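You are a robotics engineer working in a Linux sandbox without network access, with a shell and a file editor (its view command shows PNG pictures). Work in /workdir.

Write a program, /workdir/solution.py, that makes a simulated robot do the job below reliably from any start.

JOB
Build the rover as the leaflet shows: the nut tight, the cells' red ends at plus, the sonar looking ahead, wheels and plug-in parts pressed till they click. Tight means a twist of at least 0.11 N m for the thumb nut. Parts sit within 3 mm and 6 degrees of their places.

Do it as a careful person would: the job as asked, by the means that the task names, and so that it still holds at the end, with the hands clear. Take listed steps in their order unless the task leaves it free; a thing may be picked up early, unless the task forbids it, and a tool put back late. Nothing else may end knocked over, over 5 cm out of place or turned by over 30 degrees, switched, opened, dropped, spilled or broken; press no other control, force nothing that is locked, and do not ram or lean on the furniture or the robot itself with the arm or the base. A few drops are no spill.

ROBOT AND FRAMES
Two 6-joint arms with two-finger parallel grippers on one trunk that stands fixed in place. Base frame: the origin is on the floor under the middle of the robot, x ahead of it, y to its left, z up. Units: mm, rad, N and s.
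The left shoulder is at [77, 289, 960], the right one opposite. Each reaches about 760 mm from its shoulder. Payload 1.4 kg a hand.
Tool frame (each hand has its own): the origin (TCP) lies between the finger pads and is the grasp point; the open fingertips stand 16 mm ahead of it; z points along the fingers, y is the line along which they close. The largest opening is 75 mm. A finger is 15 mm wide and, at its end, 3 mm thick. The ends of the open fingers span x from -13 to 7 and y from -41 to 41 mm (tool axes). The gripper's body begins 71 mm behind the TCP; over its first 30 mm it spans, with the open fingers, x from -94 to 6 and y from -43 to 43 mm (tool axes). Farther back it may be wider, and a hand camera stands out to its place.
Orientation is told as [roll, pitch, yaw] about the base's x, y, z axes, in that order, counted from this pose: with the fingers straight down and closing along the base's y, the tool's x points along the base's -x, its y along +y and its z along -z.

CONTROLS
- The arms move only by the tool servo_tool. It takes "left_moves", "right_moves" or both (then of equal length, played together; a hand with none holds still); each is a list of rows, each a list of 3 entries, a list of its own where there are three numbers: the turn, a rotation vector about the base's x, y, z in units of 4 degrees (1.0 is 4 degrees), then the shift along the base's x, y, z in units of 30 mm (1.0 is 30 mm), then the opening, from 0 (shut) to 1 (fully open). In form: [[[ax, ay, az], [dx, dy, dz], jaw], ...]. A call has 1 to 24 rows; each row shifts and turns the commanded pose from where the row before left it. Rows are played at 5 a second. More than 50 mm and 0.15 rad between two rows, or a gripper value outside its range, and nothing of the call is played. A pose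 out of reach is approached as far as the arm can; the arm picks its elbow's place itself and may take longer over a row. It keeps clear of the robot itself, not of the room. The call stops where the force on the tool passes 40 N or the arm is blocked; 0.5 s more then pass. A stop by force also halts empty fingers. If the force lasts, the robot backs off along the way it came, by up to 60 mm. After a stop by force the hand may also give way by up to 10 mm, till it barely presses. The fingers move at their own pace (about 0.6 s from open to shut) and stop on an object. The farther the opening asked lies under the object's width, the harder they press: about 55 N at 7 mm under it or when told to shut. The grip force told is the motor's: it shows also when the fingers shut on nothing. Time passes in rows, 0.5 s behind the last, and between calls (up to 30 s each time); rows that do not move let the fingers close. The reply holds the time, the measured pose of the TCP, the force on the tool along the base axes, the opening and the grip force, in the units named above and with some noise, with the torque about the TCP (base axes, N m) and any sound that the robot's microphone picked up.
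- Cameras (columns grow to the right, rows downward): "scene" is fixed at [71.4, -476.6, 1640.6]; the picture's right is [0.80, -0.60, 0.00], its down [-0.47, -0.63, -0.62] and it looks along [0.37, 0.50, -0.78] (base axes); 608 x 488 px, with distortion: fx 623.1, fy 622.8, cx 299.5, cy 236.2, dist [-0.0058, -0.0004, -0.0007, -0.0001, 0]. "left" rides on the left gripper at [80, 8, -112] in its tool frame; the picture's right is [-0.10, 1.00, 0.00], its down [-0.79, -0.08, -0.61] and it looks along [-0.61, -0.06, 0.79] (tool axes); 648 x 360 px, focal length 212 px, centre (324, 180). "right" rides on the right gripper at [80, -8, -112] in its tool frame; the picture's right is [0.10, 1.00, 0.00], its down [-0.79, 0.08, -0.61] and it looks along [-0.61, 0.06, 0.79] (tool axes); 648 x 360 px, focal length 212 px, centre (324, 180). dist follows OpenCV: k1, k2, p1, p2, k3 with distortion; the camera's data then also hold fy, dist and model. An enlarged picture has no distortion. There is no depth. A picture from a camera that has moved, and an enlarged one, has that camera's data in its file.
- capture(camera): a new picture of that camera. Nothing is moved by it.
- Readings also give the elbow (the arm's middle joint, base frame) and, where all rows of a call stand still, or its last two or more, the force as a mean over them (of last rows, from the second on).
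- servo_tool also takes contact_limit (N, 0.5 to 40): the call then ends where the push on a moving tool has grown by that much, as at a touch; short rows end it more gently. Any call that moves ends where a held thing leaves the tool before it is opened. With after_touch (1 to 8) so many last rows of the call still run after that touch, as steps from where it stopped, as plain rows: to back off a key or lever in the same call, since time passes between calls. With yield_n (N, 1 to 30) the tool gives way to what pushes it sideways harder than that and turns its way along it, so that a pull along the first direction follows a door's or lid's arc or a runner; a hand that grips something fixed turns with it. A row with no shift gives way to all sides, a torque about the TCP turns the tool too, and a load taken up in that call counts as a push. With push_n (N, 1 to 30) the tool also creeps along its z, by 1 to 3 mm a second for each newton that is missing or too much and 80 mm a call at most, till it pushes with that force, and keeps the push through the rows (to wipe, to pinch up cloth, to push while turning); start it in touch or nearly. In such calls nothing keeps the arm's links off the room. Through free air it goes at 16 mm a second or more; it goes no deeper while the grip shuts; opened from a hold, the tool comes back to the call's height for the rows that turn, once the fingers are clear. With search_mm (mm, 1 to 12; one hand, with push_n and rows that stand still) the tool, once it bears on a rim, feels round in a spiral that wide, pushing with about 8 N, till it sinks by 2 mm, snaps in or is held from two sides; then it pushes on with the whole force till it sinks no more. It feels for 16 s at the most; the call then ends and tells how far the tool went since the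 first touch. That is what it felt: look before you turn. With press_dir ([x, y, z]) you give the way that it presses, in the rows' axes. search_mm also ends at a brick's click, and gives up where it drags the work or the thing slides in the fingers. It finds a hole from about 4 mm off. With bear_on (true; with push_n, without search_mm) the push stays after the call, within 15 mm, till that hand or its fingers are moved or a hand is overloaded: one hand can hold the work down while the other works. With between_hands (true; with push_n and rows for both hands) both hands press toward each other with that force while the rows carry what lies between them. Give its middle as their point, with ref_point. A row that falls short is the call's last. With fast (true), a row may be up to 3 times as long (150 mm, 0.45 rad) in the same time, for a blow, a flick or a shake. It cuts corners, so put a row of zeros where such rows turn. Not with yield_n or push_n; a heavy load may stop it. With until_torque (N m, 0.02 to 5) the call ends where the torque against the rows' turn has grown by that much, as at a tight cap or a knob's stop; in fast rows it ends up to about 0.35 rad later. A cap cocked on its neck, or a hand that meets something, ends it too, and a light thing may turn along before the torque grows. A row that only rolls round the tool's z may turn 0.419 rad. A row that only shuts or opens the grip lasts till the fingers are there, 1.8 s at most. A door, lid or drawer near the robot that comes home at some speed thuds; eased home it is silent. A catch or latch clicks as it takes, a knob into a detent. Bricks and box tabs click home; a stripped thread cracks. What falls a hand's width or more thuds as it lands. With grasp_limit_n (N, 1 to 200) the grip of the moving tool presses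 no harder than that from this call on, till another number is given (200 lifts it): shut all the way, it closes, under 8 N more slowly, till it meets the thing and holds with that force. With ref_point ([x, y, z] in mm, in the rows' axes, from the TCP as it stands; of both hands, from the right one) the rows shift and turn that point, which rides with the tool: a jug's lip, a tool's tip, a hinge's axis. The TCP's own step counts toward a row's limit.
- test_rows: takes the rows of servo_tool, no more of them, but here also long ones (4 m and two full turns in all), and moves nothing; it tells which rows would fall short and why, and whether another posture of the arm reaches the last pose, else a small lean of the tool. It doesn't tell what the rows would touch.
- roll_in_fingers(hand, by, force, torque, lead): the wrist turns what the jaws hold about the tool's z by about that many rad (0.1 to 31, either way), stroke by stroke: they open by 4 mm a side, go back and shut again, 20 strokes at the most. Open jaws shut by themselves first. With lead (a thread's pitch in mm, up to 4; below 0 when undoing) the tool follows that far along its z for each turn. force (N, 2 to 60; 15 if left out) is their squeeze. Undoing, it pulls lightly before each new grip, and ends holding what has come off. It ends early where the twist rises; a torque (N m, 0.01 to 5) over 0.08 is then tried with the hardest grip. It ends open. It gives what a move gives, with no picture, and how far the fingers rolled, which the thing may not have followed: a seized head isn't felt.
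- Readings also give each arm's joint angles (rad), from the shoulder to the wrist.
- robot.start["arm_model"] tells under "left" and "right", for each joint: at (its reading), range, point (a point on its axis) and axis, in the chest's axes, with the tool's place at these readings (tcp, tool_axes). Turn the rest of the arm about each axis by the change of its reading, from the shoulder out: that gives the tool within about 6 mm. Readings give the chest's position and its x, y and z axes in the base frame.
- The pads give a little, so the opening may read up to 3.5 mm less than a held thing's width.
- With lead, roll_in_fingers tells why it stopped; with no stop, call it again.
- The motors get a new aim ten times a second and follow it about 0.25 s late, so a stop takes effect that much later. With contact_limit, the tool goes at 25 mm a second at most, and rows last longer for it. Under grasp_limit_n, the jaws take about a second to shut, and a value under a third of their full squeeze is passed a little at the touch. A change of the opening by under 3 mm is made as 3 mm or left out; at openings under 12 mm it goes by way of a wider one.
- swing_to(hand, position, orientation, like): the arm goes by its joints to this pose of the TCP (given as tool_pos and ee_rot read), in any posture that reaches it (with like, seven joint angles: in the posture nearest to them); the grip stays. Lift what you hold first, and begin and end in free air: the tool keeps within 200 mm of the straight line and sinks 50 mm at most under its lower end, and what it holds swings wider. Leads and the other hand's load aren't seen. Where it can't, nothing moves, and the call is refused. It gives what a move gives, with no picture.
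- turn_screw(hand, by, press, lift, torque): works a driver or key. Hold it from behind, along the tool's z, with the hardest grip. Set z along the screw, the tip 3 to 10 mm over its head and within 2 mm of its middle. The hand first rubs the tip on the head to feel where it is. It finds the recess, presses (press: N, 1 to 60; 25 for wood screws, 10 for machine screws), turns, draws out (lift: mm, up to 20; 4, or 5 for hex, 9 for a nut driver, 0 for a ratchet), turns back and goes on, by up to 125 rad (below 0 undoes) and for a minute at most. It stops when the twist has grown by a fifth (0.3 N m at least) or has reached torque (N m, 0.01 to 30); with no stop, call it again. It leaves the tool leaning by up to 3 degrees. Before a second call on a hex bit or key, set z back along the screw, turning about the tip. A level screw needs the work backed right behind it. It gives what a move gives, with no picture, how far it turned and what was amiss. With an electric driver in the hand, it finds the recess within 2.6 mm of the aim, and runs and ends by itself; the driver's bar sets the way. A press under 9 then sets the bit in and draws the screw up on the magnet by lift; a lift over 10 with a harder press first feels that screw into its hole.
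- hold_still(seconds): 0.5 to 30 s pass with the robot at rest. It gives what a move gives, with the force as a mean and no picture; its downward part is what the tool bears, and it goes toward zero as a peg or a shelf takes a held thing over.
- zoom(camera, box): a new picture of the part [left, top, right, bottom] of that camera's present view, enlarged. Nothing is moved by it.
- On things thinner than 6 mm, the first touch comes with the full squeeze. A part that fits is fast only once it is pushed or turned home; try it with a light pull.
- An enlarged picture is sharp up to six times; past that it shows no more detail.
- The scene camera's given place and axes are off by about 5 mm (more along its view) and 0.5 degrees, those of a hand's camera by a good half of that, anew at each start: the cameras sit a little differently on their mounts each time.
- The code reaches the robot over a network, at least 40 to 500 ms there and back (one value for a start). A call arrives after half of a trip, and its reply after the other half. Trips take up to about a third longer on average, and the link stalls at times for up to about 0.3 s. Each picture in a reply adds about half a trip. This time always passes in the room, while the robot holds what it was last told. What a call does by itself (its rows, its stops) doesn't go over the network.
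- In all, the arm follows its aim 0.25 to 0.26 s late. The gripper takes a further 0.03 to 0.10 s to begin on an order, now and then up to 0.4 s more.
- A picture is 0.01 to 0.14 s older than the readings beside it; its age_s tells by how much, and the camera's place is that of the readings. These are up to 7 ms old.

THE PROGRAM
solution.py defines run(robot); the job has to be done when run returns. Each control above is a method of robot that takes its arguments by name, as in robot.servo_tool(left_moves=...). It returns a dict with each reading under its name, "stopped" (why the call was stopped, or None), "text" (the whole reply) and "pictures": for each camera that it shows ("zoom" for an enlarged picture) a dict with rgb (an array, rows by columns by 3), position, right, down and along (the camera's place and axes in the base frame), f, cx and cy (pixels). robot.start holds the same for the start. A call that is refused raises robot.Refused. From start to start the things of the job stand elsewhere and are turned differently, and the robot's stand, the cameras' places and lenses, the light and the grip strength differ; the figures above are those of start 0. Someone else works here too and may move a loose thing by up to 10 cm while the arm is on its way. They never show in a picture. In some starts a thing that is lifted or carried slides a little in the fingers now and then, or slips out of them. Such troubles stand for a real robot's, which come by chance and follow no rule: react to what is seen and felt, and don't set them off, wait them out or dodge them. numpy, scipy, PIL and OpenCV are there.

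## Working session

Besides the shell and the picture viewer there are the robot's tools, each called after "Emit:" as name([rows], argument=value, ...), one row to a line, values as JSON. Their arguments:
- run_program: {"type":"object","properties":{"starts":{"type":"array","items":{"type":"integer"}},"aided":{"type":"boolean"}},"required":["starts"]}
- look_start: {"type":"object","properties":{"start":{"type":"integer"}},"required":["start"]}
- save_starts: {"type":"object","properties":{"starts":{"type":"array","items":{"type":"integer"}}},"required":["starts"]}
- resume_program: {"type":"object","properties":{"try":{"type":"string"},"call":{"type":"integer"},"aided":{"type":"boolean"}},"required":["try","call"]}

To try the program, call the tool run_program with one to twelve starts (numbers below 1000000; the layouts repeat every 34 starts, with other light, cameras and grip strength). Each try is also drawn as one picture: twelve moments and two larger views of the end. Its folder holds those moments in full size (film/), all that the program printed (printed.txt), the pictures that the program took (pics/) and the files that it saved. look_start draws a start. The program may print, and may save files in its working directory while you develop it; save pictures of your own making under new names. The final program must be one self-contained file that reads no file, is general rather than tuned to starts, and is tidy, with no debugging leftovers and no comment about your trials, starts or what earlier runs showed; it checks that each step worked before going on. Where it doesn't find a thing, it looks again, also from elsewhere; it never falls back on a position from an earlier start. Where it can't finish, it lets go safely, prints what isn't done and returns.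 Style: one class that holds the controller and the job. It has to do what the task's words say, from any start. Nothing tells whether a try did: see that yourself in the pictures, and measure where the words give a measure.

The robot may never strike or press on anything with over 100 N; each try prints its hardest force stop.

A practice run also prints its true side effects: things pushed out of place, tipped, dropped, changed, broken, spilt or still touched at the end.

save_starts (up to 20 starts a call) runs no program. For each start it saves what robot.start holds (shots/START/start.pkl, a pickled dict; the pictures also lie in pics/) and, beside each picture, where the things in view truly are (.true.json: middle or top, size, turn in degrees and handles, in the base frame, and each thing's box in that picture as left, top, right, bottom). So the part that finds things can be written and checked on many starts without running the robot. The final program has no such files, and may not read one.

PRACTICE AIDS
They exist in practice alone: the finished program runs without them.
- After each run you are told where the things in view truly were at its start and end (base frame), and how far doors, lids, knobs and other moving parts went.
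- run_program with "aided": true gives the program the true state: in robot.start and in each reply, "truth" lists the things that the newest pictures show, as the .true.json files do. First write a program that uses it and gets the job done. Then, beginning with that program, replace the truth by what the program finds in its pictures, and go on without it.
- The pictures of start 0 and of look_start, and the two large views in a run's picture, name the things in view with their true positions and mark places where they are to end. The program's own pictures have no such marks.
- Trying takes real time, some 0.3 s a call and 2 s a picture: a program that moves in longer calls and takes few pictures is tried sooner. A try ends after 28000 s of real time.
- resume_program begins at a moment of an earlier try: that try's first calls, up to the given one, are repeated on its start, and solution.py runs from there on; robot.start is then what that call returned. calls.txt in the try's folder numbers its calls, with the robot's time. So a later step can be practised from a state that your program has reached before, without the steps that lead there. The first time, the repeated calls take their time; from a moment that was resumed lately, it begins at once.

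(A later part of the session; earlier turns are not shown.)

```bash
cd /workdir; cat src/a_geom.py src/b_shapes.py src/c_models.py
```

```text
import collections
import contextlib
import dataclasses
import functools
import itertools
from types import SimpleNamespace

import cv2
import numpy as np
from scipy.linalg import block_diag
from scipy.spatial import ConvexHull
from scipy.spatial.transform import Rotation

# ---------------------------------------------------------------- rigid motions

X, Y, Z = np.eye(3)


def unit(v):
    return v / (np.linalg.norm(v, axis=-1, keepdims=True) + 1e-12)


def turn(axis, degrees):
    return Rotation.from_rotvec(np.multiply(axis, np.radians(degrees))).as_matrix()


def frame(place=(0, 0, 0), axes=np.eye(3)):
    pose = np.eye(4)
    pose[:3, :3], pose[:3, 3] = axes, place
    return pose


def inverse(pose):
    return frame(-pose[:3, :3].T @ pose[:3, 3], pose[:3, :3].T)


def carry(pose, points):
    return np.asarray(points, float) @ pose[:3, :3].T + pose[:3, 3]


def nudged(pose, step):
    """The pose shifted by step[:3] and turned about its own origin by step[3:]."""
    return frame(pose[:3, 3] + step[:3], Rotation.from_rotvec(step[3:]).as_matrix() @ pose[:3, :3])


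def gap(start, goal):
    """The step that nudges start into goal."""
    return np.r_[goal[:3, 3] - start[:3, 3], Rotation.from_matrix(goal[:3, :3] @ start[:3, :3].T).as_rotvec()]


def shifted(pose, by):
    return frame(pose[:3, 3] + by, pose[:3, :3])


def square(axes):
    u, _, vt = np.linalg.svd(axes)
    return u @ vt


def angle(a, b):
    return np.degrees(np.arccos(np.clip(unit(np.asarray(a, float)) @ unit(np.asarray(b, float)), -1, 1)))


def apart(a, b):
    """Distance in mm and angle in degrees between two poses."""
    step = gap(a, b)
    return np.linalg.norm(step[:3]), np.degrees(np.linalg.norm(step[3:]))


# ---------------------------------------------------------------- shapes

PAINTS = {
    "table": (150, 165, 125), "deck": (200, 155, 35), "rim": (55, 53, 48), "black": (32, 32, 28),
    "red": (170, 45, 40), "blue": (35, 95, 150), "sky": (40, 130, 200), "purple": (90, 55, 125),
    "green": (45, 115, 55), "orange": (205, 85, 20), "cream": (205, 198, 170), "wood": (175, 130, 80),
    "gold": (165, 125, 35), "steel": (135, 140, 125), "finger": (45, 45, 40), "unsure": (0, 0, 0),
}
PAINT = {name: i for i, name in enumerate(PAINTS)}
PALETTE = np.array(list(PAINTS.values()), float)


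def block(size, at=(0, 0, 0), bevel=0.0):
    corners = np.array(list(itertools.product((-1, 1), repeat=3)))
    cuts = bevel * (1 - np.eye(3)) if bevel else [0]
    return np.vstack([corners * (np.divide(size, 2) - cut) for cut in cuts]) + at


def lathe(profile, at=(0, 0, 0), axis=2, sides=32):
    """A body of revolution from (radius, height) pairs."""
    a = np.arange(sides) * 2 * np.pi / sides
    grow = 2 / (1 + np.cos(np.pi / sides))
    rings = [np.c_[grow * r * np.cos(a), grow * r * np.sin(a), np.full(sides, h)] for r, h in profile]
    return np.roll(np.vstack(rings), axis - 2, axis=1) + at


def plate(width, length, radius, low, high):
    a = np.radians(np.linspace(0, 90, 4))
    arc = np.c_[width / 2 - radius + radius * np.cos(a), length / 2 - radius + radius * np.sin(a)]
    return np.array([(sx * x, sy * y, z) for x, y in arc for sx in (-1, 1) for sy in (-1, 1) for z in (low, high)])


def shape(solids, spacing=0.8):
    """Convex solids, given as (corners, paint), with their faces and with points along their edges."""
    planes, starts, paints, edge_rows = [], [], [], []
    for corners, paint in solids:
        hull = ConvexHull(corners)
        faces = hull.equations
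        starts.append(sum(map(len, planes)))
        planes.append(faces[np.unique(faces.round(4) + 0.0, axis=0, return_index=True)[1]])
        paints.append(PAINT[paint])
        for i, others in enumerate(hull.neighbors):
            for k, j in enumerate(others):
                if i < j and faces[i, :3] @ faces[j, :3] < 0.9999:
                    a, b = corners[np.delete(hull.simplices[i], k)]
                    n = max(1, round(np.linalg.norm(b - a) / spacing))
                    points = a + (np.arange(n)[:, None] + 0.5) / n * (b - a)
                    facts = np.r_[unit(b - a), faces[i, :3], faces[j, :3], PAINT[paint]]
                    edge_rows.append(np.c_[points, np.tile(facts, (n, 1))])
    rows = np.vstack(edge_rows)
    bodies = [corners for corners, _ in solids]
    corners = np.vstack(bodies)
    return SimpleNamespace(
        planes=planes, paints=paints, bodies=bodies, corners=corners[ConvexHull(corners).vertices],
        middles=np.array([(b.min(0) + b.max(0)) / 2 for b in bodies]),
        radii=np.array([np.linalg.norm(np.ptp(b, axis=0)) / 2 for b in bodies]),
        points=rows[:, :3], tangents=rows[:, 3:6], left=rows[:, 6:9], right=rows[:, 9:12],
        paint=rows[:, 12].astype(int))


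def cast(world, eye, rays):
    """How far unit rays from the eye go till they meet one of the (shape, pose) pairs, and the paint there."""
    depth, paint = np.full(len(rays), np.inf), np.full(len(rays), PAINT["table"])
    for body, pose in world:
        origin, local = carry(inverse(pose), eye), rays @ pose[:3, :3]
        toward = body.middles - origin
        near = np.sum(toward ** 2, axis=1) - (local @ toward.T) ** 2 < body.radii ** 2
        for k in np.flatnonzero(near.any(axis=0)):
            rows, faces = np.flatnonzero(near[:, k]), body.planes[k]
            slope = local[rows] @ faces[:, :3].T
            reach = -(faces[:, :3] @ origin + faces[:, 3]) / np.where(slope == 0, 1e-12, slope)
            enter = np.where(slope < 0, reach, -np.inf).max(axis=1)
            leave = np.where(slope >= 0, reach, np.inf).min(axis=1)
            hit = (enter < leave) & (enter > 0) & (enter < depth[rows])
            depth[rows[hit]], paint[rows[hit]] = enter[hit], body.paints[k]
    return depth, paint


# ---------------------------------------------------------------- the kit

DECK, AXLE, PEG, FRONT, MIDDLE, CELL_ROWS = 12.0, 69.5, 109.5, -106.5, -65.5, (19.5, -22.5)
BOARD = 6.0


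def chassis_solids():
    """The chassis: x toward the plus marks, y toward the tail, z up from the table."""
    solids = [(plate(100, 245, 8.3, DECK - 4, DECK), "deck"),
              (lathe([(2.5, DECK), (2.5, 49.5), (1, 52)], (0, AXLE, 0), sides=12), "unsure"),
              (lathe([(3, DECK), (3, 20.5), (1.5, 23)], (0, PEG, 0), sides=12), "unsure")]
    rims = socket((-20, MIDDLE), 44.6, 28.6, 5) + socket((31, MIDDLE), 18.6, 24.6, 5) + socket((0, FRONT), 36.6, 12.6, 6)
    for s in (-1, 1):
        rims += socket((27 * s, AXLE), 38.6, 20.6, 5.5) + socket((37 * s, FRONT), 14.6, 14.6, 7.5)
        for y in CELL_ROWS:
            rims += [wall((24 * s, y), 1, inner, 7.8, 10.4) for inner in (-9.3, 9.3)]
            solids.append((wall((0, y), 0, 33.2 * s, 14, 14), "unsure"))
            solids.append((block((10.6, 14, 0.1), (42.9 * s, y, DECK)), "red" if s > 0 else "black"))
    return solids + [(rim, "rim") for rim in rims]


def wall(centre, axis, inner, length, height):
    """A wall on the deck whose face, with a lead-in at its top, lies at inner along the axis from the centre."""
    section = [(0, 0), (3, 0), (3, height), (1.5, height), (0, height - 2)]
    points = np.array([(inner + np.sign(inner) * d, s * length / 2, z) for d, z in section for s in (-1, 1)])
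    return points[:, [axis, 1 - axis, 2]] + (*centre, DECK)


def socket(centre, width, length, height):
    return [wall(centre, axis, s * inner / 2, other + 6, height)
            for axis, inner, other in ((0, width, length), (1, length, width)) for s in (-1, 1)]


def spins(axis, count):
    return [turn(axis, 360 * k / count) for k in range(count)]


def part_kind(name, solids, size, paint, seats, alike, rests, rim=0.0, grips=(1,), table_grips=(0, 1, 2), depth=6.0,
              round_about=None, travel=None, bite=2.3, push=0, likeness=0.5, lean=25):
    """A kind of part, with z up when it is mounted and its origin in the middle of the box that the fingers take.

    alike are the turns that leave it the same, rests the axes that can be up when it lies on the table, and rim is
    how far its seat reaches up its sides. It is held along one of grips for mounting, else along one of table_grips,
    with the fingertips up to depth past its middle, and clicks home under a push of about so many newtons.
    """
    return SimpleNamespace(name=name, shape=shape(solids, 0.6), size=np.array(size, float), paint=paint, seats=seats,
                           alike=alike, rests=rests, rim=rim, grips=grips, table_grips=table_grips, depth=depth,
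                           round_about=round_about, travel=travel or rim, bite=bite, push=push, likeness=likeness, lean=lean)


CHASSIS = shape(chassis_solids())
HALF_TURN = turn(Z, 180)

MOTOR = part_kind(
    "gear motor",
    [(block((24, 20, 20), (-7, 0, 0), 2), "steel"), (block((14, 20, 20), (12, 0, 0), 1), "gold"),
     (lathe([(3.8, 19), (3.8, 24.7)], axis=0, sides=16), "steel"),
     (lathe([(1.9, 24.7), (1.9, 35.5), (1, 37)], axis=0, sides=16), "steel")],
    (38, 20, 20), "gold", [frame((27, AXLE, 22)), frame((-27, AXLE, 22), HALF_TURN)], spins(X, 4), (Z, X),
    rim=5.5, table_grips=(1, 2), likeness=0.36)
CLAMP = part_kind(
    "motor clamp",
    [(plate(58, 27, 2.2, -2.65, 6.45), "red"), (lathe([(2.9, -2.7), (2.9, 6.5)], sides=16), "black")]
    + [(block((13.7, 3, 3.8), (x, y, -4.55)), "red") for x in (-20, 20) for y in (-12, 12)],
    (58, 27, 12.9), "red", [frame((0, AXLE, 34.65))], spins(Z, 2), (Z, Y, -Z, X), depth=3, travel=20, bite=5)
NUT = part_kind(
    "thumb nut",
    [(lathe([(9.8, -3), (9.8, 7)]), "sky"), (lathe([(6.3, -7), (6.3, -3)]), "sky"),
     (lathe([(2.6, -7.05), (2.6, 7.05)], sides=16), "black")],
    (19.6, 19.6, 14), "sky", [frame((0, AXLE, 48.1))], spins(Z, 24), (Z, Y, -Z), table_grips=(0, 1), depth=3,
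    round_about=2, travel=11, bite=4.2, lean=1)
WHEEL = part_kind(
    "wheel",
    [(lathe([(21.5, -7.9), (21.5, 7.9)], axis=0, sides=48), "black"),
     (lathe([(15.45, -8.2), (15.45, 8.2)], axis=0), "cream"), (lathe([(2.3, -8.25), (2.3, 8.25)], axis=0, sides=16), "black")],
    (16, 43, 43), "black", [frame((59.6, AXLE, 22)), frame((-59.6, AXLE, 22), HALF_TURN)],
    [spin @ flip for spin in spins(X, 24) for flip in spins(Z, 2)], (Z, X), round_about=0, travel=12, bite=3.2,
    push=28)
CELL = part_kind(
    "cell",
    [(lathe([(8.9, -32.5), (8.9, 19.6)], axis=0), "green"), (lathe([(8.9, 19.6), (8.9, 31.5)], axis=0), "red"),
     (lathe([(4, 31.5), (4, 32.5)], axis=0, sides=16), "steel")],
    (65, 18, 18), "green", [frame((0, y, 21)) for y in CELL_ROWS], spins(X, 24), (Z, X, -X), depth=5,
    round_about=0, travel=14, push=16)
CONTROLLER = part_kind(
    "controller", [(block((44, 28, 16), bevel=1.8), "blue")],
    (44, 28, 16), "blue", [frame((-20, MIDDLE, 20))], spins(Z, 2), (Z, Y, X, -Z), rim=5, grips=(0, 1), push=26)
RADIO = part_kind(
    "radio", [(block((18, 24, 16), bevel=1.8), "purple")],
    (18, 24, 16), "purple", [frame((31, MIDDLE, 20))], spins(Z, 2), (Z, Y, X, -Z), rim=5, grips=(0, 1), push=24)
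SENSOR = part_kind(
    "line sensor", [(block((14, 14, 26), bevel=1.8), "black")],
    (14, 14, 26), "black", [frame((x, FRONT, 25)) for x in (37, -37)], spins(Z, 4), (Y, Z, -Z), rim=7.5,
    depth=3, push=26)
LAMP = part_kind(
    "tail lamp",
    [(lathe([(7.8, -17.5), (7.8, -5.6)]), "black"),
     (lathe([(7.8, -5.6), (7.8, 10.3), (6.25, 14.15), (5.4, 15.6), (1, 17.5)]), "orange")],
    (15.6, 15.6, 35), "orange", [frame((0, PEG, 29.5))], spins(Z, 24), (Y, Z), depth=3, round_about=2, travel=11,
    bite=4.2, push=18)
SONAR = part_kind(
    "sonar",
    [(block((36, 12, 28), bevel=1.8), "cream")]
    + [(lathe([(6.8, -14), (6.8, -6)], (x, 0, 4.4), axis=1, sides=24), "steel") for x in (-8.8, 8.8)],
    (36, 12, 28), "cream", [frame((0, FRONT, 26))], spins(Z, 1), (Y, Z, -Y, -Z, X, -X), rim=6, grips=(0,),
    table_grips=(0, 2), depth=1, push=26, likeness=0.44)
LEAFLET_ORDER = (MOTOR, CLAMP, NUT, WHEEL, CELL, CONTROLLER, RADIO, SENSOR, LAMP, SONAR)
SEARCH_ORDER = (CELL, WHEEL, MOTOR, CLAMP, CONTROLLER, RADIO, NUT, LAMP, SONAR, SENSOR)

# ---------------------------------------------------------------- the hand

TIP = np.array([-0.5, 0, 15.6])
HAND_SPHERES = np.array([(-5, 0, 2, 20), (-20, 0, -32, 34), (-44, 0, -125, 36), (88, 0, -122, 24), (45, 0, -125, 20)]
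                        + [(x, y, -80, 34) for x in (-17, -72) for y in (-25, 25)])


@functools.lru_cache(maxsize=32)
def finger_shape(opening):
    """The fingers as the hand's camera sees them, in the tool's frame."""
    solids = []
    for s in (-1, 1):
        cuts = [[(x, s * (opening / 2 + y), z) for x in (5.5, back) for y in (inner, outer)]
                for z, back, inner, outer in ((15.6, -6.6, 0.17, 2.9), (-11, -26.5, 0.17, 7.6), (-44, -75, 7.2, 21.3),
                                              (-52, -60, 7.2, 27))]
        solids += [(np.array(cuts[k] + cuts[k + 1]), paint) for k, paint in enumerate(("finger", "finger", "unsure"))]
    return shape(solids + [(block((104, opening + 60, 40), (-42, 0, -72)), "unsure")])


@functools.lru_cache(maxsize=64)
def hand_points(opening):
    """Points on the fingers' ends, and on the rest of the hand with its camera."""
    def section(z, count):
        back, outer = (np.interp(-z, (-15.6, 11, 44, 60), values) for values in ((-6.6, -26.5, -50, -94), (2.9, 7.6, 21, 26)))
        return [(x, s * (opening / 2 + y), z) for x in np.linspace(back, 5.5, count) for y in (0, outer) for s in (-1, 1)]
    ends = [point for z in (15.6, 11, 6, 0, -7) for point in section(z, 4)]
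    rest = [point for z, count in ((-18, 3), (-31, 4), (-44, 4), (-52, 5)) for point in section(z, count)]
    half = max(45, opening / 2 + 26)
    rest += [(x, y, z) for x in np.linspace(-95, 7, 7) for y in np.linspace(-half, half, 7) for z in (-61, -100)]
    rest += [(x, y, z) for x in (76, 100) for y in (-20, 0, 20) for z in (-108, -135)]
    rest += [(x, 0, -125) for x in (15, 35, 55)]
    return np.array(ends), np.array(rest)
```

```bash
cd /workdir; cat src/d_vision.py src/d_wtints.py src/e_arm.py
```

```text
# ---------------------------------------------------------------- pictures


def picture(data):
    axes = square(np.array([data["right"], data["down"], data["along"]]).T)
    return SimpleNamespace(rgb=data["rgb"].astype(np.float32), f=data["f"], middle=np.array([data["cx"], data["cy"]]),
                           size=np.array(data["rgb"].shape[1::-1]), pose=frame(data["position"], axes))


def pixels(pic, points):
    """Where points, given in the camera's axes, lie in the picture."""
    return pic.middle + pic.f * points[..., :2] / np.maximum(points[..., 2:], 1.0)


def rays_at(pic, uv):
    flat = (np.asarray(uv, float) - pic.middle) / pic.f
    return unit(np.concatenate([flat, np.ones_like(flat[..., :1])], axis=-1))


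def colours_at(image, uv):
    at = (uv - 0.5).astype(np.float32)
    return cv2.remap(image, at[..., 0], at[..., 1], cv2.INTER_LINEAR, borderMode=cv2.BORDER_REPLICATE)


def within(pic, uv, margin):
    return np.all((uv > margin) & (uv < pic.size - margin), axis=-1)


def edges_seen(pic, body, pose, others=(), most=700):
    """Points on the edges that the camera sees, with the paints on both sides. Poses are in the camera's axes."""
    points = carry(pose, body.points)
    rays = unit(points)
    left, right = body.left @ pose[:3, :3].T, body.right @ pose[:3, :3].T
    facing = np.c_[np.sum(left * rays, axis=1), np.sum(right * rays, axis=1)] < 0
    crease = facing.all(axis=1) & (np.sum(left * right, axis=1) < 0.85)
    keep = np.flatnonzero(((facing[:, 0] != facing[:, 1]) | crease) & (points[:, 2] > 20)
                          & within(pic, pixels(pic, points), 4))
    keep = keep[np.linspace(0, len(keep) - 1, min(len(keep), 3 * most)).astype(int)]
    points, rays, tangents = points[keep], rays[keep], body.tangents[keep] @ pose[:3, :3].T
    across = unit(np.cross(tangents, rays))
    across *= np.sign(np.sum(across * (left + right)[keep], axis=1))[:, None]
    distance = np.linalg.norm(points, axis=1)
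    aside = across * np.maximum(0.3, 1.2 * distance / pic.f)[:, None]
    depth, paint = cast([(body, pose), *others], np.zeros(3),
                        unit(np.vstack([points + 0.02 * across, points - aside, points + aside])))
    depth, (_, inner, outer) = depth.reshape(3, -1), paint.reshape(3, -1)
    crease = crease[keep]
    good = (depth[0] > distance - 0.5) & (inner == body.paint[keep]) & (depth[1] > distance - 3)
    good &= (inner != PAINT["unsure"]) & (outer != PAINT["unsure"]) & (depth[2] > distance - 3)
    plain = np.abs(PALETTE[inner] - PALETTE[outer]).max(axis=1) < 30
    good &= ~plain | (inner == PAINT["steel"]) | (crease & (inner != PAINT["rim"]))
    good = np.flatnonzero(good)
    good = good[np.linspace(0, len(good) - 1, min(len(good), most)).astype(int)]
    uv = pixels(pic, points[good])
    along = unit(pixels(pic, points[good] + 0.1 * tangents[good]) - uv)
    normals = along[:, ::-1] * (1, -1)
    normals *= np.sign(np.sum(normals * (pixels(pic, points[good] + 0.1 * across[good]) - uv), axis=1))[:, None]
    metal = (inner == PAINT["steel"]) | (inner == PAINT["gold"])
    loose = plain | (inner == PAINT["steel"]) | (outer == PAINT["steel"]) | ((inner == PAINT["cream"]) & (outer == PAINT["table"]))
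    return SimpleNamespace(points=body.points[keep][good], normals=normals, inner=inner[good], outer=outer[good],
                           loose=loose[good], crease=(crease & plain & ~metal)[good])


TONES = np.array([[0.25, 0.25, 0.25], [1.0, -1.0, 0.0], [0.45, 0.45, -0.9]])


def edge_strengths(pic, edges, uv, reach):
    """How much the picture, at whole pixel steps across each edge, changes as that edge's paints would have it."""
    steps = np.arange(-reach - 3, reach + 4)
    along = edges.normals[:, ::-1] * (1, -1)
    line = uv[:, None] + steps[None, :, None] * edges.normals[:, None]
    profile = sum(colours_at(pic.rgb, line + k * along[:, None]) for k in (-2, -1, 0, 1, 2)) / 5
    rise = (profile[:, 4:] + profile[:, 3:-1] - profile[:, 1:-3] - profile[:, :-4]) / 2
    level = (profile[:, 4:] + profile[:, :-4]).mean(axis=2) / 2 + 25
    change = rise @ TONES.T
    wanted = unit((PALETTE[edges.outer] - PALETTE[edges.inner]) @ TONES.T)
    size = np.linalg.norm(change, axis=2)
    agree = np.einsum("ijk,ik->ij", change, wanted)
    raw = np.where(edges.loose[:, None], size, np.maximum(agree, 0) ** 2 / (size + 1e-6))
    return raw, raw / level


def edge_offsets(pic, edges, uv, reach):
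    """How many pixels outward each edge is found, and how sure that is."""
    raw, strength = edge_strengths(pic, edges, uv, reach)
    steps = np.arange(-reach, reach + 1)
    peak = (raw[:, 1:-1] >= raw[:, :-2]) & (raw[:, 1:-1] > raw[:, 2:])
    sure = 1 - np.exp(-(strength[:, 1:-1] / 0.15) ** 2)
    merit = peak * np.sqrt(strength[:, 1:-1]) * sure * np.exp(-0.7 * (steps / reach) ** 2)
    best, rows = merit.argmax(axis=1), np.arange(len(uv))
    before, top, after = (raw[rows, best + k] for k in range(3))
    fine = np.clip(0.5 * (after - before) / (2 * top - before - after + 1e-6), -0.5, 0.5)
    return steps[best] + fine, (peak * sure)[rows, best]


def slopes(pic, edges, pose):
    """Pixels that each edge moves outward for each component of a nudge of the pose."""
    points = carry(pose, edges.points)
    pull = np.c_[edges.normals, -np.sum(edges.normals * points[:, :2], axis=1) / points[:, 2]] * pic.f / points[:, 2:]
    return np.c_[pull, np.cross(points - pose[:3, 3], pull)]


def spread(mm, degrees, axes=np.eye(3)):
    """The weight of a guess that is good to so many mm along, and degrees about, the given axes."""
    both = np.kron(np.eye(2), axes)
    return both @ np.diag(np.r_[np.broadcast_to(mm, 3), np.radians(np.broadcast_to(degrees, 3))] ** -2.0) @ both.T


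def fit(pic, body, pose, others=(), guess=None, weight=spread(20, 10), reaches=(3, 2, 1.2, 0.7, 0.5, 0.4)):
    """Lay a shape's edges on those of the picture, seeking them within the reaches (mm) in turn.

    The outline may show a little swollen or shrunk, so a small thing's size tells little of how far away it is.
    """
    guess, prior = pose if guess is None else guess, block_diag(weight, 0.15 ** -2)
    result = SimpleNamespace(pose=pose, score=0.0, count=0, weight=weight, metal=0.0, swell=0.0)
    for reach_mm in reaches:
        edges = edges_seen(pic, body, pose, others)
        if len(edges.points) < 12:
            return result
        scale = pic.f / np.median(carry(pose, edges.points)[:, 2])
        reach, outline = max(2, round(reach_mm * scale)), ~edges.crease
        uv = pixels(pic, carry(pose, edges.points))
        offsets, sure = edge_offsets(pic, edges, uv, reach)
        sure = sure * np.where(outline, 1, 0.4 * (reach_mm < 1))
        rows, step, back = np.c_[slopes(pic, edges, pose), scale * outline], np.zeros(7), np.r_[gap(pose, guess), 0]
        for width in (reach, reach / 2, reach / 3, max(0.6, reach / 5)):
            weights = sure / (1 + ((offsets - rows @ step) / width) ** 2) ** 2
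            trust = min(1, 60 / len(rows)) / max(0.5, reach / 5) ** 2
            normal = trust * (rows.T * weights) @ rows
            step = np.linalg.solve(normal + prior, trust * rows.T @ (weights * offsets) + prior @ back)
        pose = nudged(pose, step[:6])
    matched = sure * np.exp(-0.5 * ((offsets - rows @ step) / max(1.0, 0.2 * scale)) ** 2)
    weight = normal[:6, :6] - np.outer(normal[6, :6], normal[6, :6]) / (normal + prior)[6, 6]
    return SimpleNamespace(pose=pose, score=matched[outline].sum() / (outline.sum() + 5), count=len(rows), weight=weight,
                           metal=np.sum((matched - 0.4)[edges.inner == PAINT["steel"]]), swell=step[6])


def slide(pic, body, pose, others=(), reach_mm=15, blur_mm=0.7):
    """Shift a shape across the line of sight to where its outline meets the most edges; gives the pose and a mark."""
    edges = edges_seen(pic, body, pose, others, most=160)
    use = ~edges.crease
    if use.sum() < 10:
        return pose, 0.0
    points = carry(pose, edges.points[use])
    scale = pic.f / np.median(points[:, 2])
    shrink = max(1, round(blur_mm * scale))
    cache = pic.__dict__.setdefault("slopes", {})
    if shrink not in cache:
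        small = cv2.GaussianBlur(pic.rgb, (0, 0), 0.8 * shrink)[shrink // 2::shrink, shrink // 2::shrink]
        level = small.mean(axis=2, keepdims=True) + 25
        cache[shrink] = [cv2.Sobel(small, -1, *way) / 4 @ TONES.T.astype(np.float32) / level for way in ((1, 0), (0, 1))]
    by_x, by_y = cache[shrink]
    n = max(1, round(reach_mm * scale / shrink))
    by_x, by_y = (np.pad(g, ((n, n + 1), (n, n + 1), (0, 0))) for g in (by_x, by_y))
    wanted = unit((PALETTE[edges.outer] - PALETTE[edges.inner]) @ TONES.T).astype(np.float32)
    total = np.zeros((2 * n + 1, 2 * n + 1), np.float32)
    cells = (pixels(pic, points) / shrink).astype(int)
    for (u, v), (nx, ny), tone, loose in zip(cells, edges.normals[use], wanted[use], edges.loose[use]):
        window = np.s_[v:v + 2 * n + 1, u:u + 2 * n + 1]
        change = float(nx) * by_x[window] + float(ny) * by_y[window]
        size = np.sqrt(np.einsum("ijk,ijk->ij", change, change))
        value = 0.7 * size if loose else np.maximum(change @ tone, 0) ** 2 / (size + 1e-6)
        total += value / (value + 0.15)
    v, u = np.unravel_index(total.argmax(), total.shape)
    middle = points.mean(axis=0)
    ray = rays_at(pic, pixels(pic, middle) + (np.array([u, v]) - n) * shrink)
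    swing = Rotation.from_rotvec(np.cross(unit(middle), ray)).as_matrix()
    return frame(axes=swing) @ pose, total.max() / (len(cells) + 5)



# How each paint differs from the table in red over green and yellow over blue, the leeway, and its range of brightness.
TINTS = {
    "table": (0.0, 0.0, 0.06, -1.1, 0.5), "wood": (0.27, 0.32, 0.13, -1.2, 0.4), "black": (0.11, -0.06, 0.09, -4, -0.6),
    "cream": (0.13, -0.02, 0.085, -0.6, 1), "gold": (0.35, 1.0, 0.42, -1.3, 1), "red": (1.05, 0.45, 0.42, -2, 1),
    "orange": (0.85, 1.05, 0.4, -1.5, 1), "green": (-0.55, 0.1, 0.28, -2, 1), "blue": (-0.38, -0.72, 0.3, -1.6, 1),
    "sky": (-0.72, -1.0, 0.36, -1.8, 1), "purple": (0.26, -0.5, 0.23, -1.6, 1),
}


def tints(pic):
    """Red over green, yellow over blue, and brightness, as logarithms."""
    level = np.log(cv2.GaussianBlur(pic.rgb, (0, 0), 1.0) + 6)
    return level @ np.float32([[1, 0.5, 1 / 3], [-1, 0.5, 1 / 3], [0, -1, 1 / 3]])


def commonest_tint(samples, start):
    for radius in (0.09, 0.06, 0.04, 0.04):
        near = samples[np.linalg.norm(samples[:, :2] - start[:2], axis=1) < radius]
        start = np.median(near, axis=0) if len(near) > 50 else start
    return start


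def painted(pic, paint):
    """Which pixels have a paint's colour."""
    if not hasattr(pic, "tints"):
        pic.tints = tints(pic)
        pic.tints -= commonest_tint(pic.tints[::4, ::4].reshape(-1, 3), pic.arm.table_tint).astype(np.float32)
    red, yellow, leeway, dark, bright = TINTS[paint]
    level = pic.tints[..., 2]
    return (np.hypot(pic.tints[..., 0] - red, pic.tints[..., 1] - yellow) < leeway) & (level > dark) & (level < bright)


def on_plane(pic, uv, height):
    """Where the rays through pixels meet a level plane."""
    rays = rays_at(pic, uv) @ pic.pose[:3, :3].T
    return pic.pose[:3, 3] + rays * (height - pic.pose[2, 3]) / np.minimum(rays[..., 2:], -1e-3)


def blobs(pic, mask, height, bridge_mm):
    """The patches of a mask, largest first, each as its points on a level plane and the area that it shows in mm²."""
    n = 2 * round(bridge_mm * pic.f / (pic.pose[2, 3] - height) / 2) + 1
    mask = cv2.morphologyEx(mask.astype(np.uint8), cv2.MORPH_OPEN, np.ones((2, 2), np.uint8))
    count, labels, stats, _ = cv2.connectedComponentsWithStats(cv2.morphologyEx(mask, cv2.MORPH_CLOSE, np.ones((n, n), np.uint8)))
    found = []
    for k in 1 + np.flatnonzero(stats[1:, cv2.CC_STAT_AREA] >= 10):
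        uv = np.argwhere(labels == k)[:, ::-1] + 0.5
        points = on_plane(pic, uv, height)
        depth = carry(inverse(pic.pose), points)[:, 2]
        found.append((points, np.sum((depth / pic.f) ** 2 * rays_at(pic, uv)[:, 2])))
    return sorted(found, key=lambda blob: -blob[1])

# ---------------------------------------------------------------- the arms

DOWN = np.diag([-1.0, 1.0, -1.0])
JOINTS = [0, 1, 3, 4, 5, 6]


def arm_geometry(start, side):
    """Link lengths and limits for the angles: heading, shoulder, elbow, wrist pitch, wrist swing and roll."""
    model = start["arm_model"][side]
    chest = frame(start["chest position"], np.array(start["chest axes"]).T)
    points, axes = carry(chest, model["point"])[JOINTS], np.array(model["axis"])[JOINTS] @ chest[:3, :3].T
    tool = chest @ frame(model["tcp"], square(np.array(model["tool_axes"]).T))
    wrist = points[4] + axes[4] * (axes[4] @ (points[3] - points[4]))
    lengths = np.linalg.norm(np.diff([points[1], points[2], points[3], wrist], axis=0), axis=1)
    arm = SimpleNamespace(root=np.r_[points[0, :2], points[1, 2]], lead=np.linalg.norm((points[1] - points[0])[:2]),
                          lengths=lengths, wrist=carry(inverse(tool), wrist) * (1, 0, 1), base=np.eye(4))
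    angles = solve(arm, tool)[0]
    arm.signs = np.sign(np.sum(jacobian(arm, angles)[3:].T * axes, axis=1))
    arm.zero = angles - arm.signs * np.array(model["at"])[JOINTS]
    arm.limits = np.sort(arm.zero[:, None] + arm.signs[:, None] * np.array(model["range"])[JOINTS], axis=1)
    return arm


def solve(arm, tools):
    """The joint angles for tool poses, and by how many mm the arm could stretch farther."""
    tools = inverse(arm.base) @ tools
    x, z = tools[..., :3, 0], tools[..., :3, 2]
    wrist = tools[..., :3, 3] + tools[..., :3, :3] @ arm.wrist - arm.root
    heading = np.arctan2(wrist[..., 1], wrist[..., 0])
    out = np.stack([np.cos(heading), np.sin(heading), 0 * heading], axis=-1)
    side = np.cross(Z, out)
    swing = np.arcsin(np.clip(np.sum(z * side, axis=-1), -1, 1))
    pitch = np.arctan2(np.sum(z * out, axis=-1), z[..., 2]) % (2 * np.pi)
    plain = np.cos(pitch)[..., None] * out - np.sin(pitch)[..., None] * Z
    roll = np.arctan2(np.sum(np.cross(plain, x) * z, axis=-1), np.sum(plain * x, axis=-1))
    upper, fore, last = arm.lengths
    far, high = np.sum(wrist * out, axis=-1) - arm.lead - last * np.sin(pitch), wrist[..., 2] - last * np.cos(pitch)
    elbow = np.arccos(np.clip((far ** 2 + high ** 2 - upper ** 2 - fore ** 2) / (2 * upper * fore), -1, 1))
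    shoulder = np.arctan2(far, high) - np.arctan2(fore * np.sin(elbow), upper + fore * np.cos(elbow))
    angles = np.stack([heading, shoulder, elbow, pitch - shoulder - elbow, swing, roll], axis=-1)
    return angles, upper + fore - np.hypot(far, high)


def links(arm, angles):
    """The tool's pose, and a point on and the direction of each joint's axis."""
    heading, shoulder, elbow, pitch, swing, roll = np.moveaxis(np.asarray(angles, float), -1, 0)[..., None]
    out = np.cos(heading) * X + np.sin(heading) * Y
    side = np.cross(Z, out)
    points, lean = [arm.root + 0 * out, arm.root + arm.lead * out], 0
    for length, bend in zip(arm.lengths, (shoulder, elbow, pitch)):
        lean = lean + bend
        way = np.sin(lean) * out + np.cos(lean) * Z
        points.append(points[-1] + length * way)
    plain = np.cross(side, way)
    z = np.cos(swing) * way + np.sin(swing) * side
    x = np.cos(roll) * plain + np.sin(roll) * np.cross(z, plain)
    tool = np.zeros(out.shape[:-1] + (4, 4))
    tool[..., :3, :3] = np.stack([x, np.cross(z, x), z], axis=-1)
    tool[..., :3, 3], tool[..., 3, 3] = points[-1] - tool[..., :3, :3] @ arm.wrist, 1
    axes = np.stack([Z + 0 * out, side, side, side, -plain, z], axis=-2)
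    return arm.base @ tool, carry(arm.base, np.stack([*points, points[-1]], axis=-2)), axes @ arm.base[:3, :3].T


def jacobian(arm, angles, point=np.zeros(3)):
    """How a point that rides with the tool shifts, and how the tool turns, with each joint."""
    _, joints, axes = links(arm, angles)
    return np.vstack([np.cross(axes, point - joints).T, axes.T])


def swayed(axes, lever):
    """How a point shifts and turns with a nudge, given in some axes, of a body whose origin lies lever behind it."""
    return np.block([[axes, np.cross(axes.T, lever).T], [np.zeros((3, 3)), axes]])


def bends(arm, angles, trend):
    """How each joint's true angle departs from its reading per unit of its offset, its slack and its sag."""
    elbow = arm.lengths[0] * np.sin(angles[1])
    wrist = elbow + arm.lengths[1] * np.sin(angles[1] + angles[2])
    levers = [0, wrist / 1000 - 0.35, (wrist - elbow) / 1000 - 0.2, np.sin(angles[1:4].sum()), -np.sin(angles[4]), 0]
    return np.c_[np.eye(6), np.diag(trend), np.diag(levers)]


def spheres(arm, angles):
    """Centres and radii of spheres that cover an arm with its hand."""
    tool, joints, axes = links(arm, angles)
    hand = np.einsum("...ij,pj->...pi", tool[..., :3, :3], HAND_SPHERES[:, :3]) + tool[..., None, :3, 3]
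    limbs = [joints[..., k, :] * (1 - share) + joints[..., k + 1, :] * share for k in (1, 2) for share in (0.25, 0.5, 0.75, 1)]
    limbs = np.stack([*limbs, joints[..., 4, :], joints[..., 4, :] + 62 * axes[..., 4, :]], axis=-2)
    return np.concatenate([hand, limbs], axis=-2), np.r_[HAND_SPHERES[:, 3], [45] * 9, 38]


def clearance(arm, angles, other, other_angles):
    """For each of an arm's postures, how near it comes to the other arm in any of that one's."""
    (mine, radii), theirs = spheres(arm, angles), spheres(other, other_angles)[0]
    reach = np.linalg.norm(mine[:, None, :, None] - theirs[None, :, None], axis=-1) - radii[:, None] - radii
    return reach.min(axis=(1, 2, 3))


def read_tool(reading, side):
    return frame(reading[side + "_tool_pos"], Rotation.from_euler("xyz", reading[side + "_ee_rot"]).as_matrix() @ DOWN)


# ---------------------------------------------------------------- the map of the table

CELL_MM, MAP_CORNER, MAP_SHAPE = 2.0, np.array([0.0, -800.0]), (500, 800)
MAP_PLACES = np.dstack([*(np.indices(MAP_SHAPE) + 0.5) * CELL_MM + MAP_CORNER[:, None, None], np.zeros(MAP_SHAPE)])


def cells_of(points):
    return tuple(np.clip(((points[..., k] - MAP_CORNER[k]) / CELL_MM).astype(int), 0, MAP_SHAPE[k] - 1) for k in (0, 1))


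def stamp(heights, body, pose):
    """Raise the map to the top of each of a shape's solids."""
    for corners in body.bodies:
        points = carry(pose, corners)
        outline = cv2.convexHull(((points[:, 1::-1] - MAP_CORNER[::-1]) / CELL_MM * 16 - 8).astype(np.int32))
        low = np.maximum(outline[:, 0].min(axis=0) // 16 - 1, 0)
        high = np.maximum(outline[:, 0].max(axis=0) // 16 + 2, 0)
        window = heights[low[1]:high[1], low[0]:high[0]]
        if window.size:
            mask = cv2.fillConvexPoly(np.zeros(window.shape, np.uint8), outline - 16 * low, 1, shift=4)
            window[mask > 0] = np.maximum(window[mask > 0], points[:, 2].max())


def grown(image, mm):
    n = 2 * round(mm / CELL_MM) + 1
    return cv2.dilate(image, cv2.getStructuringElement(cv2.MORPH_ELLIPSE, (n, n)))


def joined(mask, places):
    """Those patches of the map that hold one of the places."""
    labels = cv2.connectedComponents(mask.astype(np.uint8))[1]
    return mask & np.isin(labels, [labels[cells_of(place)] for place in places])


def overlap(outlines, half):
    """Which outlines reach into the rectangle with these half sides about the origin."""
    return ((outlines.min(axis=-2) < half) & (outlines.max(axis=-2) > np.negative(half))).all(axis=-1)


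def headroom(heights, poses, points):
    """How far the lowest of the points stays above the map, for each of the poses."""
    placed = np.einsum("nij,pj->npi", poses[:, :3, :3], points, optimize=True) + poses[:, None, :3, 3]
    return (placed[..., 2] - heights[cells_of(placed)]).min(axis=1, initial=np.inf)


# ---------------------------------------------------------------- ways to hold a part


def upward(pose):
    """The part's own axis that points most nearly up."""
    k = np.argmax(np.abs(pose[2, :3]))
    return np.eye(3)[k] * np.sign(pose[2, k])


def lowest(kind, up):
    return (kind.shape.corners @ up).min()


def tidied(kind, pose):
    """Of the poses in which a part looks the same, one with a side up that is listed for its kind."""
    axes = pose[:3, :3]
    if kind.round_about is not None and abs(axes[2, kind.round_about]) < 0.7:
        axis = np.eye(3)[kind.round_about]
        up = next(rest for rest in kind.rests if rest @ axis == 0)
        axes = axes @ turn(axis, np.degrees(np.arctan2(np.cross(up, axes[2]) @ axis, up @ axes[2])))
    options = [frame(pose[:3, 3], axes @ alike) for alike in kind.alike]
    return next((p for rest in kind.rests for p in options if upward(p) @ rest > 0.5), options[0])


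def variants(kind, pose):
    """The poses in which a part looks the same and has the same side up."""
    up = upward(pose)
    return np.array([pose @ frame(axes=alike) for alike in kind.alike if up @ alike @ up > 0.999])


def lying(kind, up, place, heading):
    """The pose of a part that rests with one of its axes up."""
    other = np.roll(np.abs(up), 1)
    return frame(place - lowest(kind, up) * Z, turn(Z, heading) @ np.array([other, np.cross(up, other), up]))


def laid_flat(kind, pose, height):
    """The pose nearest to the given one in which a part rests on a level at a height."""
    up = upward(pose)
    axes = Rotation.from_rotvec(np.cross(pose[:3, :3] @ up, Z)).as_matrix() @ pose[:3, :3]
    return frame((*pose[:2, 3], height - lowest(kind, up)), axes)


def resting_poses(kind, up, spots):
    """Poses of a part at each of the (place, cost) spots with each of twelve headings, and their costs."""
    poses = np.array([[lying(kind, up, place, heading) for heading in range(0, 360, 30)] for place, _ in spots])
    return poses, np.tile([[cost] for _, cost in spots], 12)


def way_in(kind, seat):
    """The way, in the chassis's axes, that a part goes into its seat."""
    return -np.sign(seat[0, 3]) * X if kind is WHEEL else -Z


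def holds(kind, first_up, second_up, seating):
    """Tool poses in a part's frame, with the width held, that suit it with the one and with the other side up."""
    result = []
    for k in kind.grips if seating else kind.table_grips:
        across = np.eye(3)[k]
        if across @ first_up or across @ second_up:
            continue
        for degrees in range(-54, 55, 3 if first_up @ second_up == 0 else 6):
            z = turn(across, degrees) @ -first_up
            tilts = angle(z, -first_up), angle(z, -second_up)
            if tilts[1] > (kind.lean if seating else 55):
                continue
            tip = z * kind.depth
            for up, tilt, rim in zip((first_up, second_up), tilts, (0, kind.rim * seating)):
                tip = tip + up * max(0, lowest(kind, up) + rim + 2 + 6 * np.sin(np.radians(tilt)) - tip @ up)
            for y in (across, -across):
                pose = frame(tip, np.array([np.cross(y, z), y, z]).T) @ frame(-TIP)
                result.append(SimpleNamespace(pose=pose, width=kind.size[k], tilts=tilts))
    return result
```

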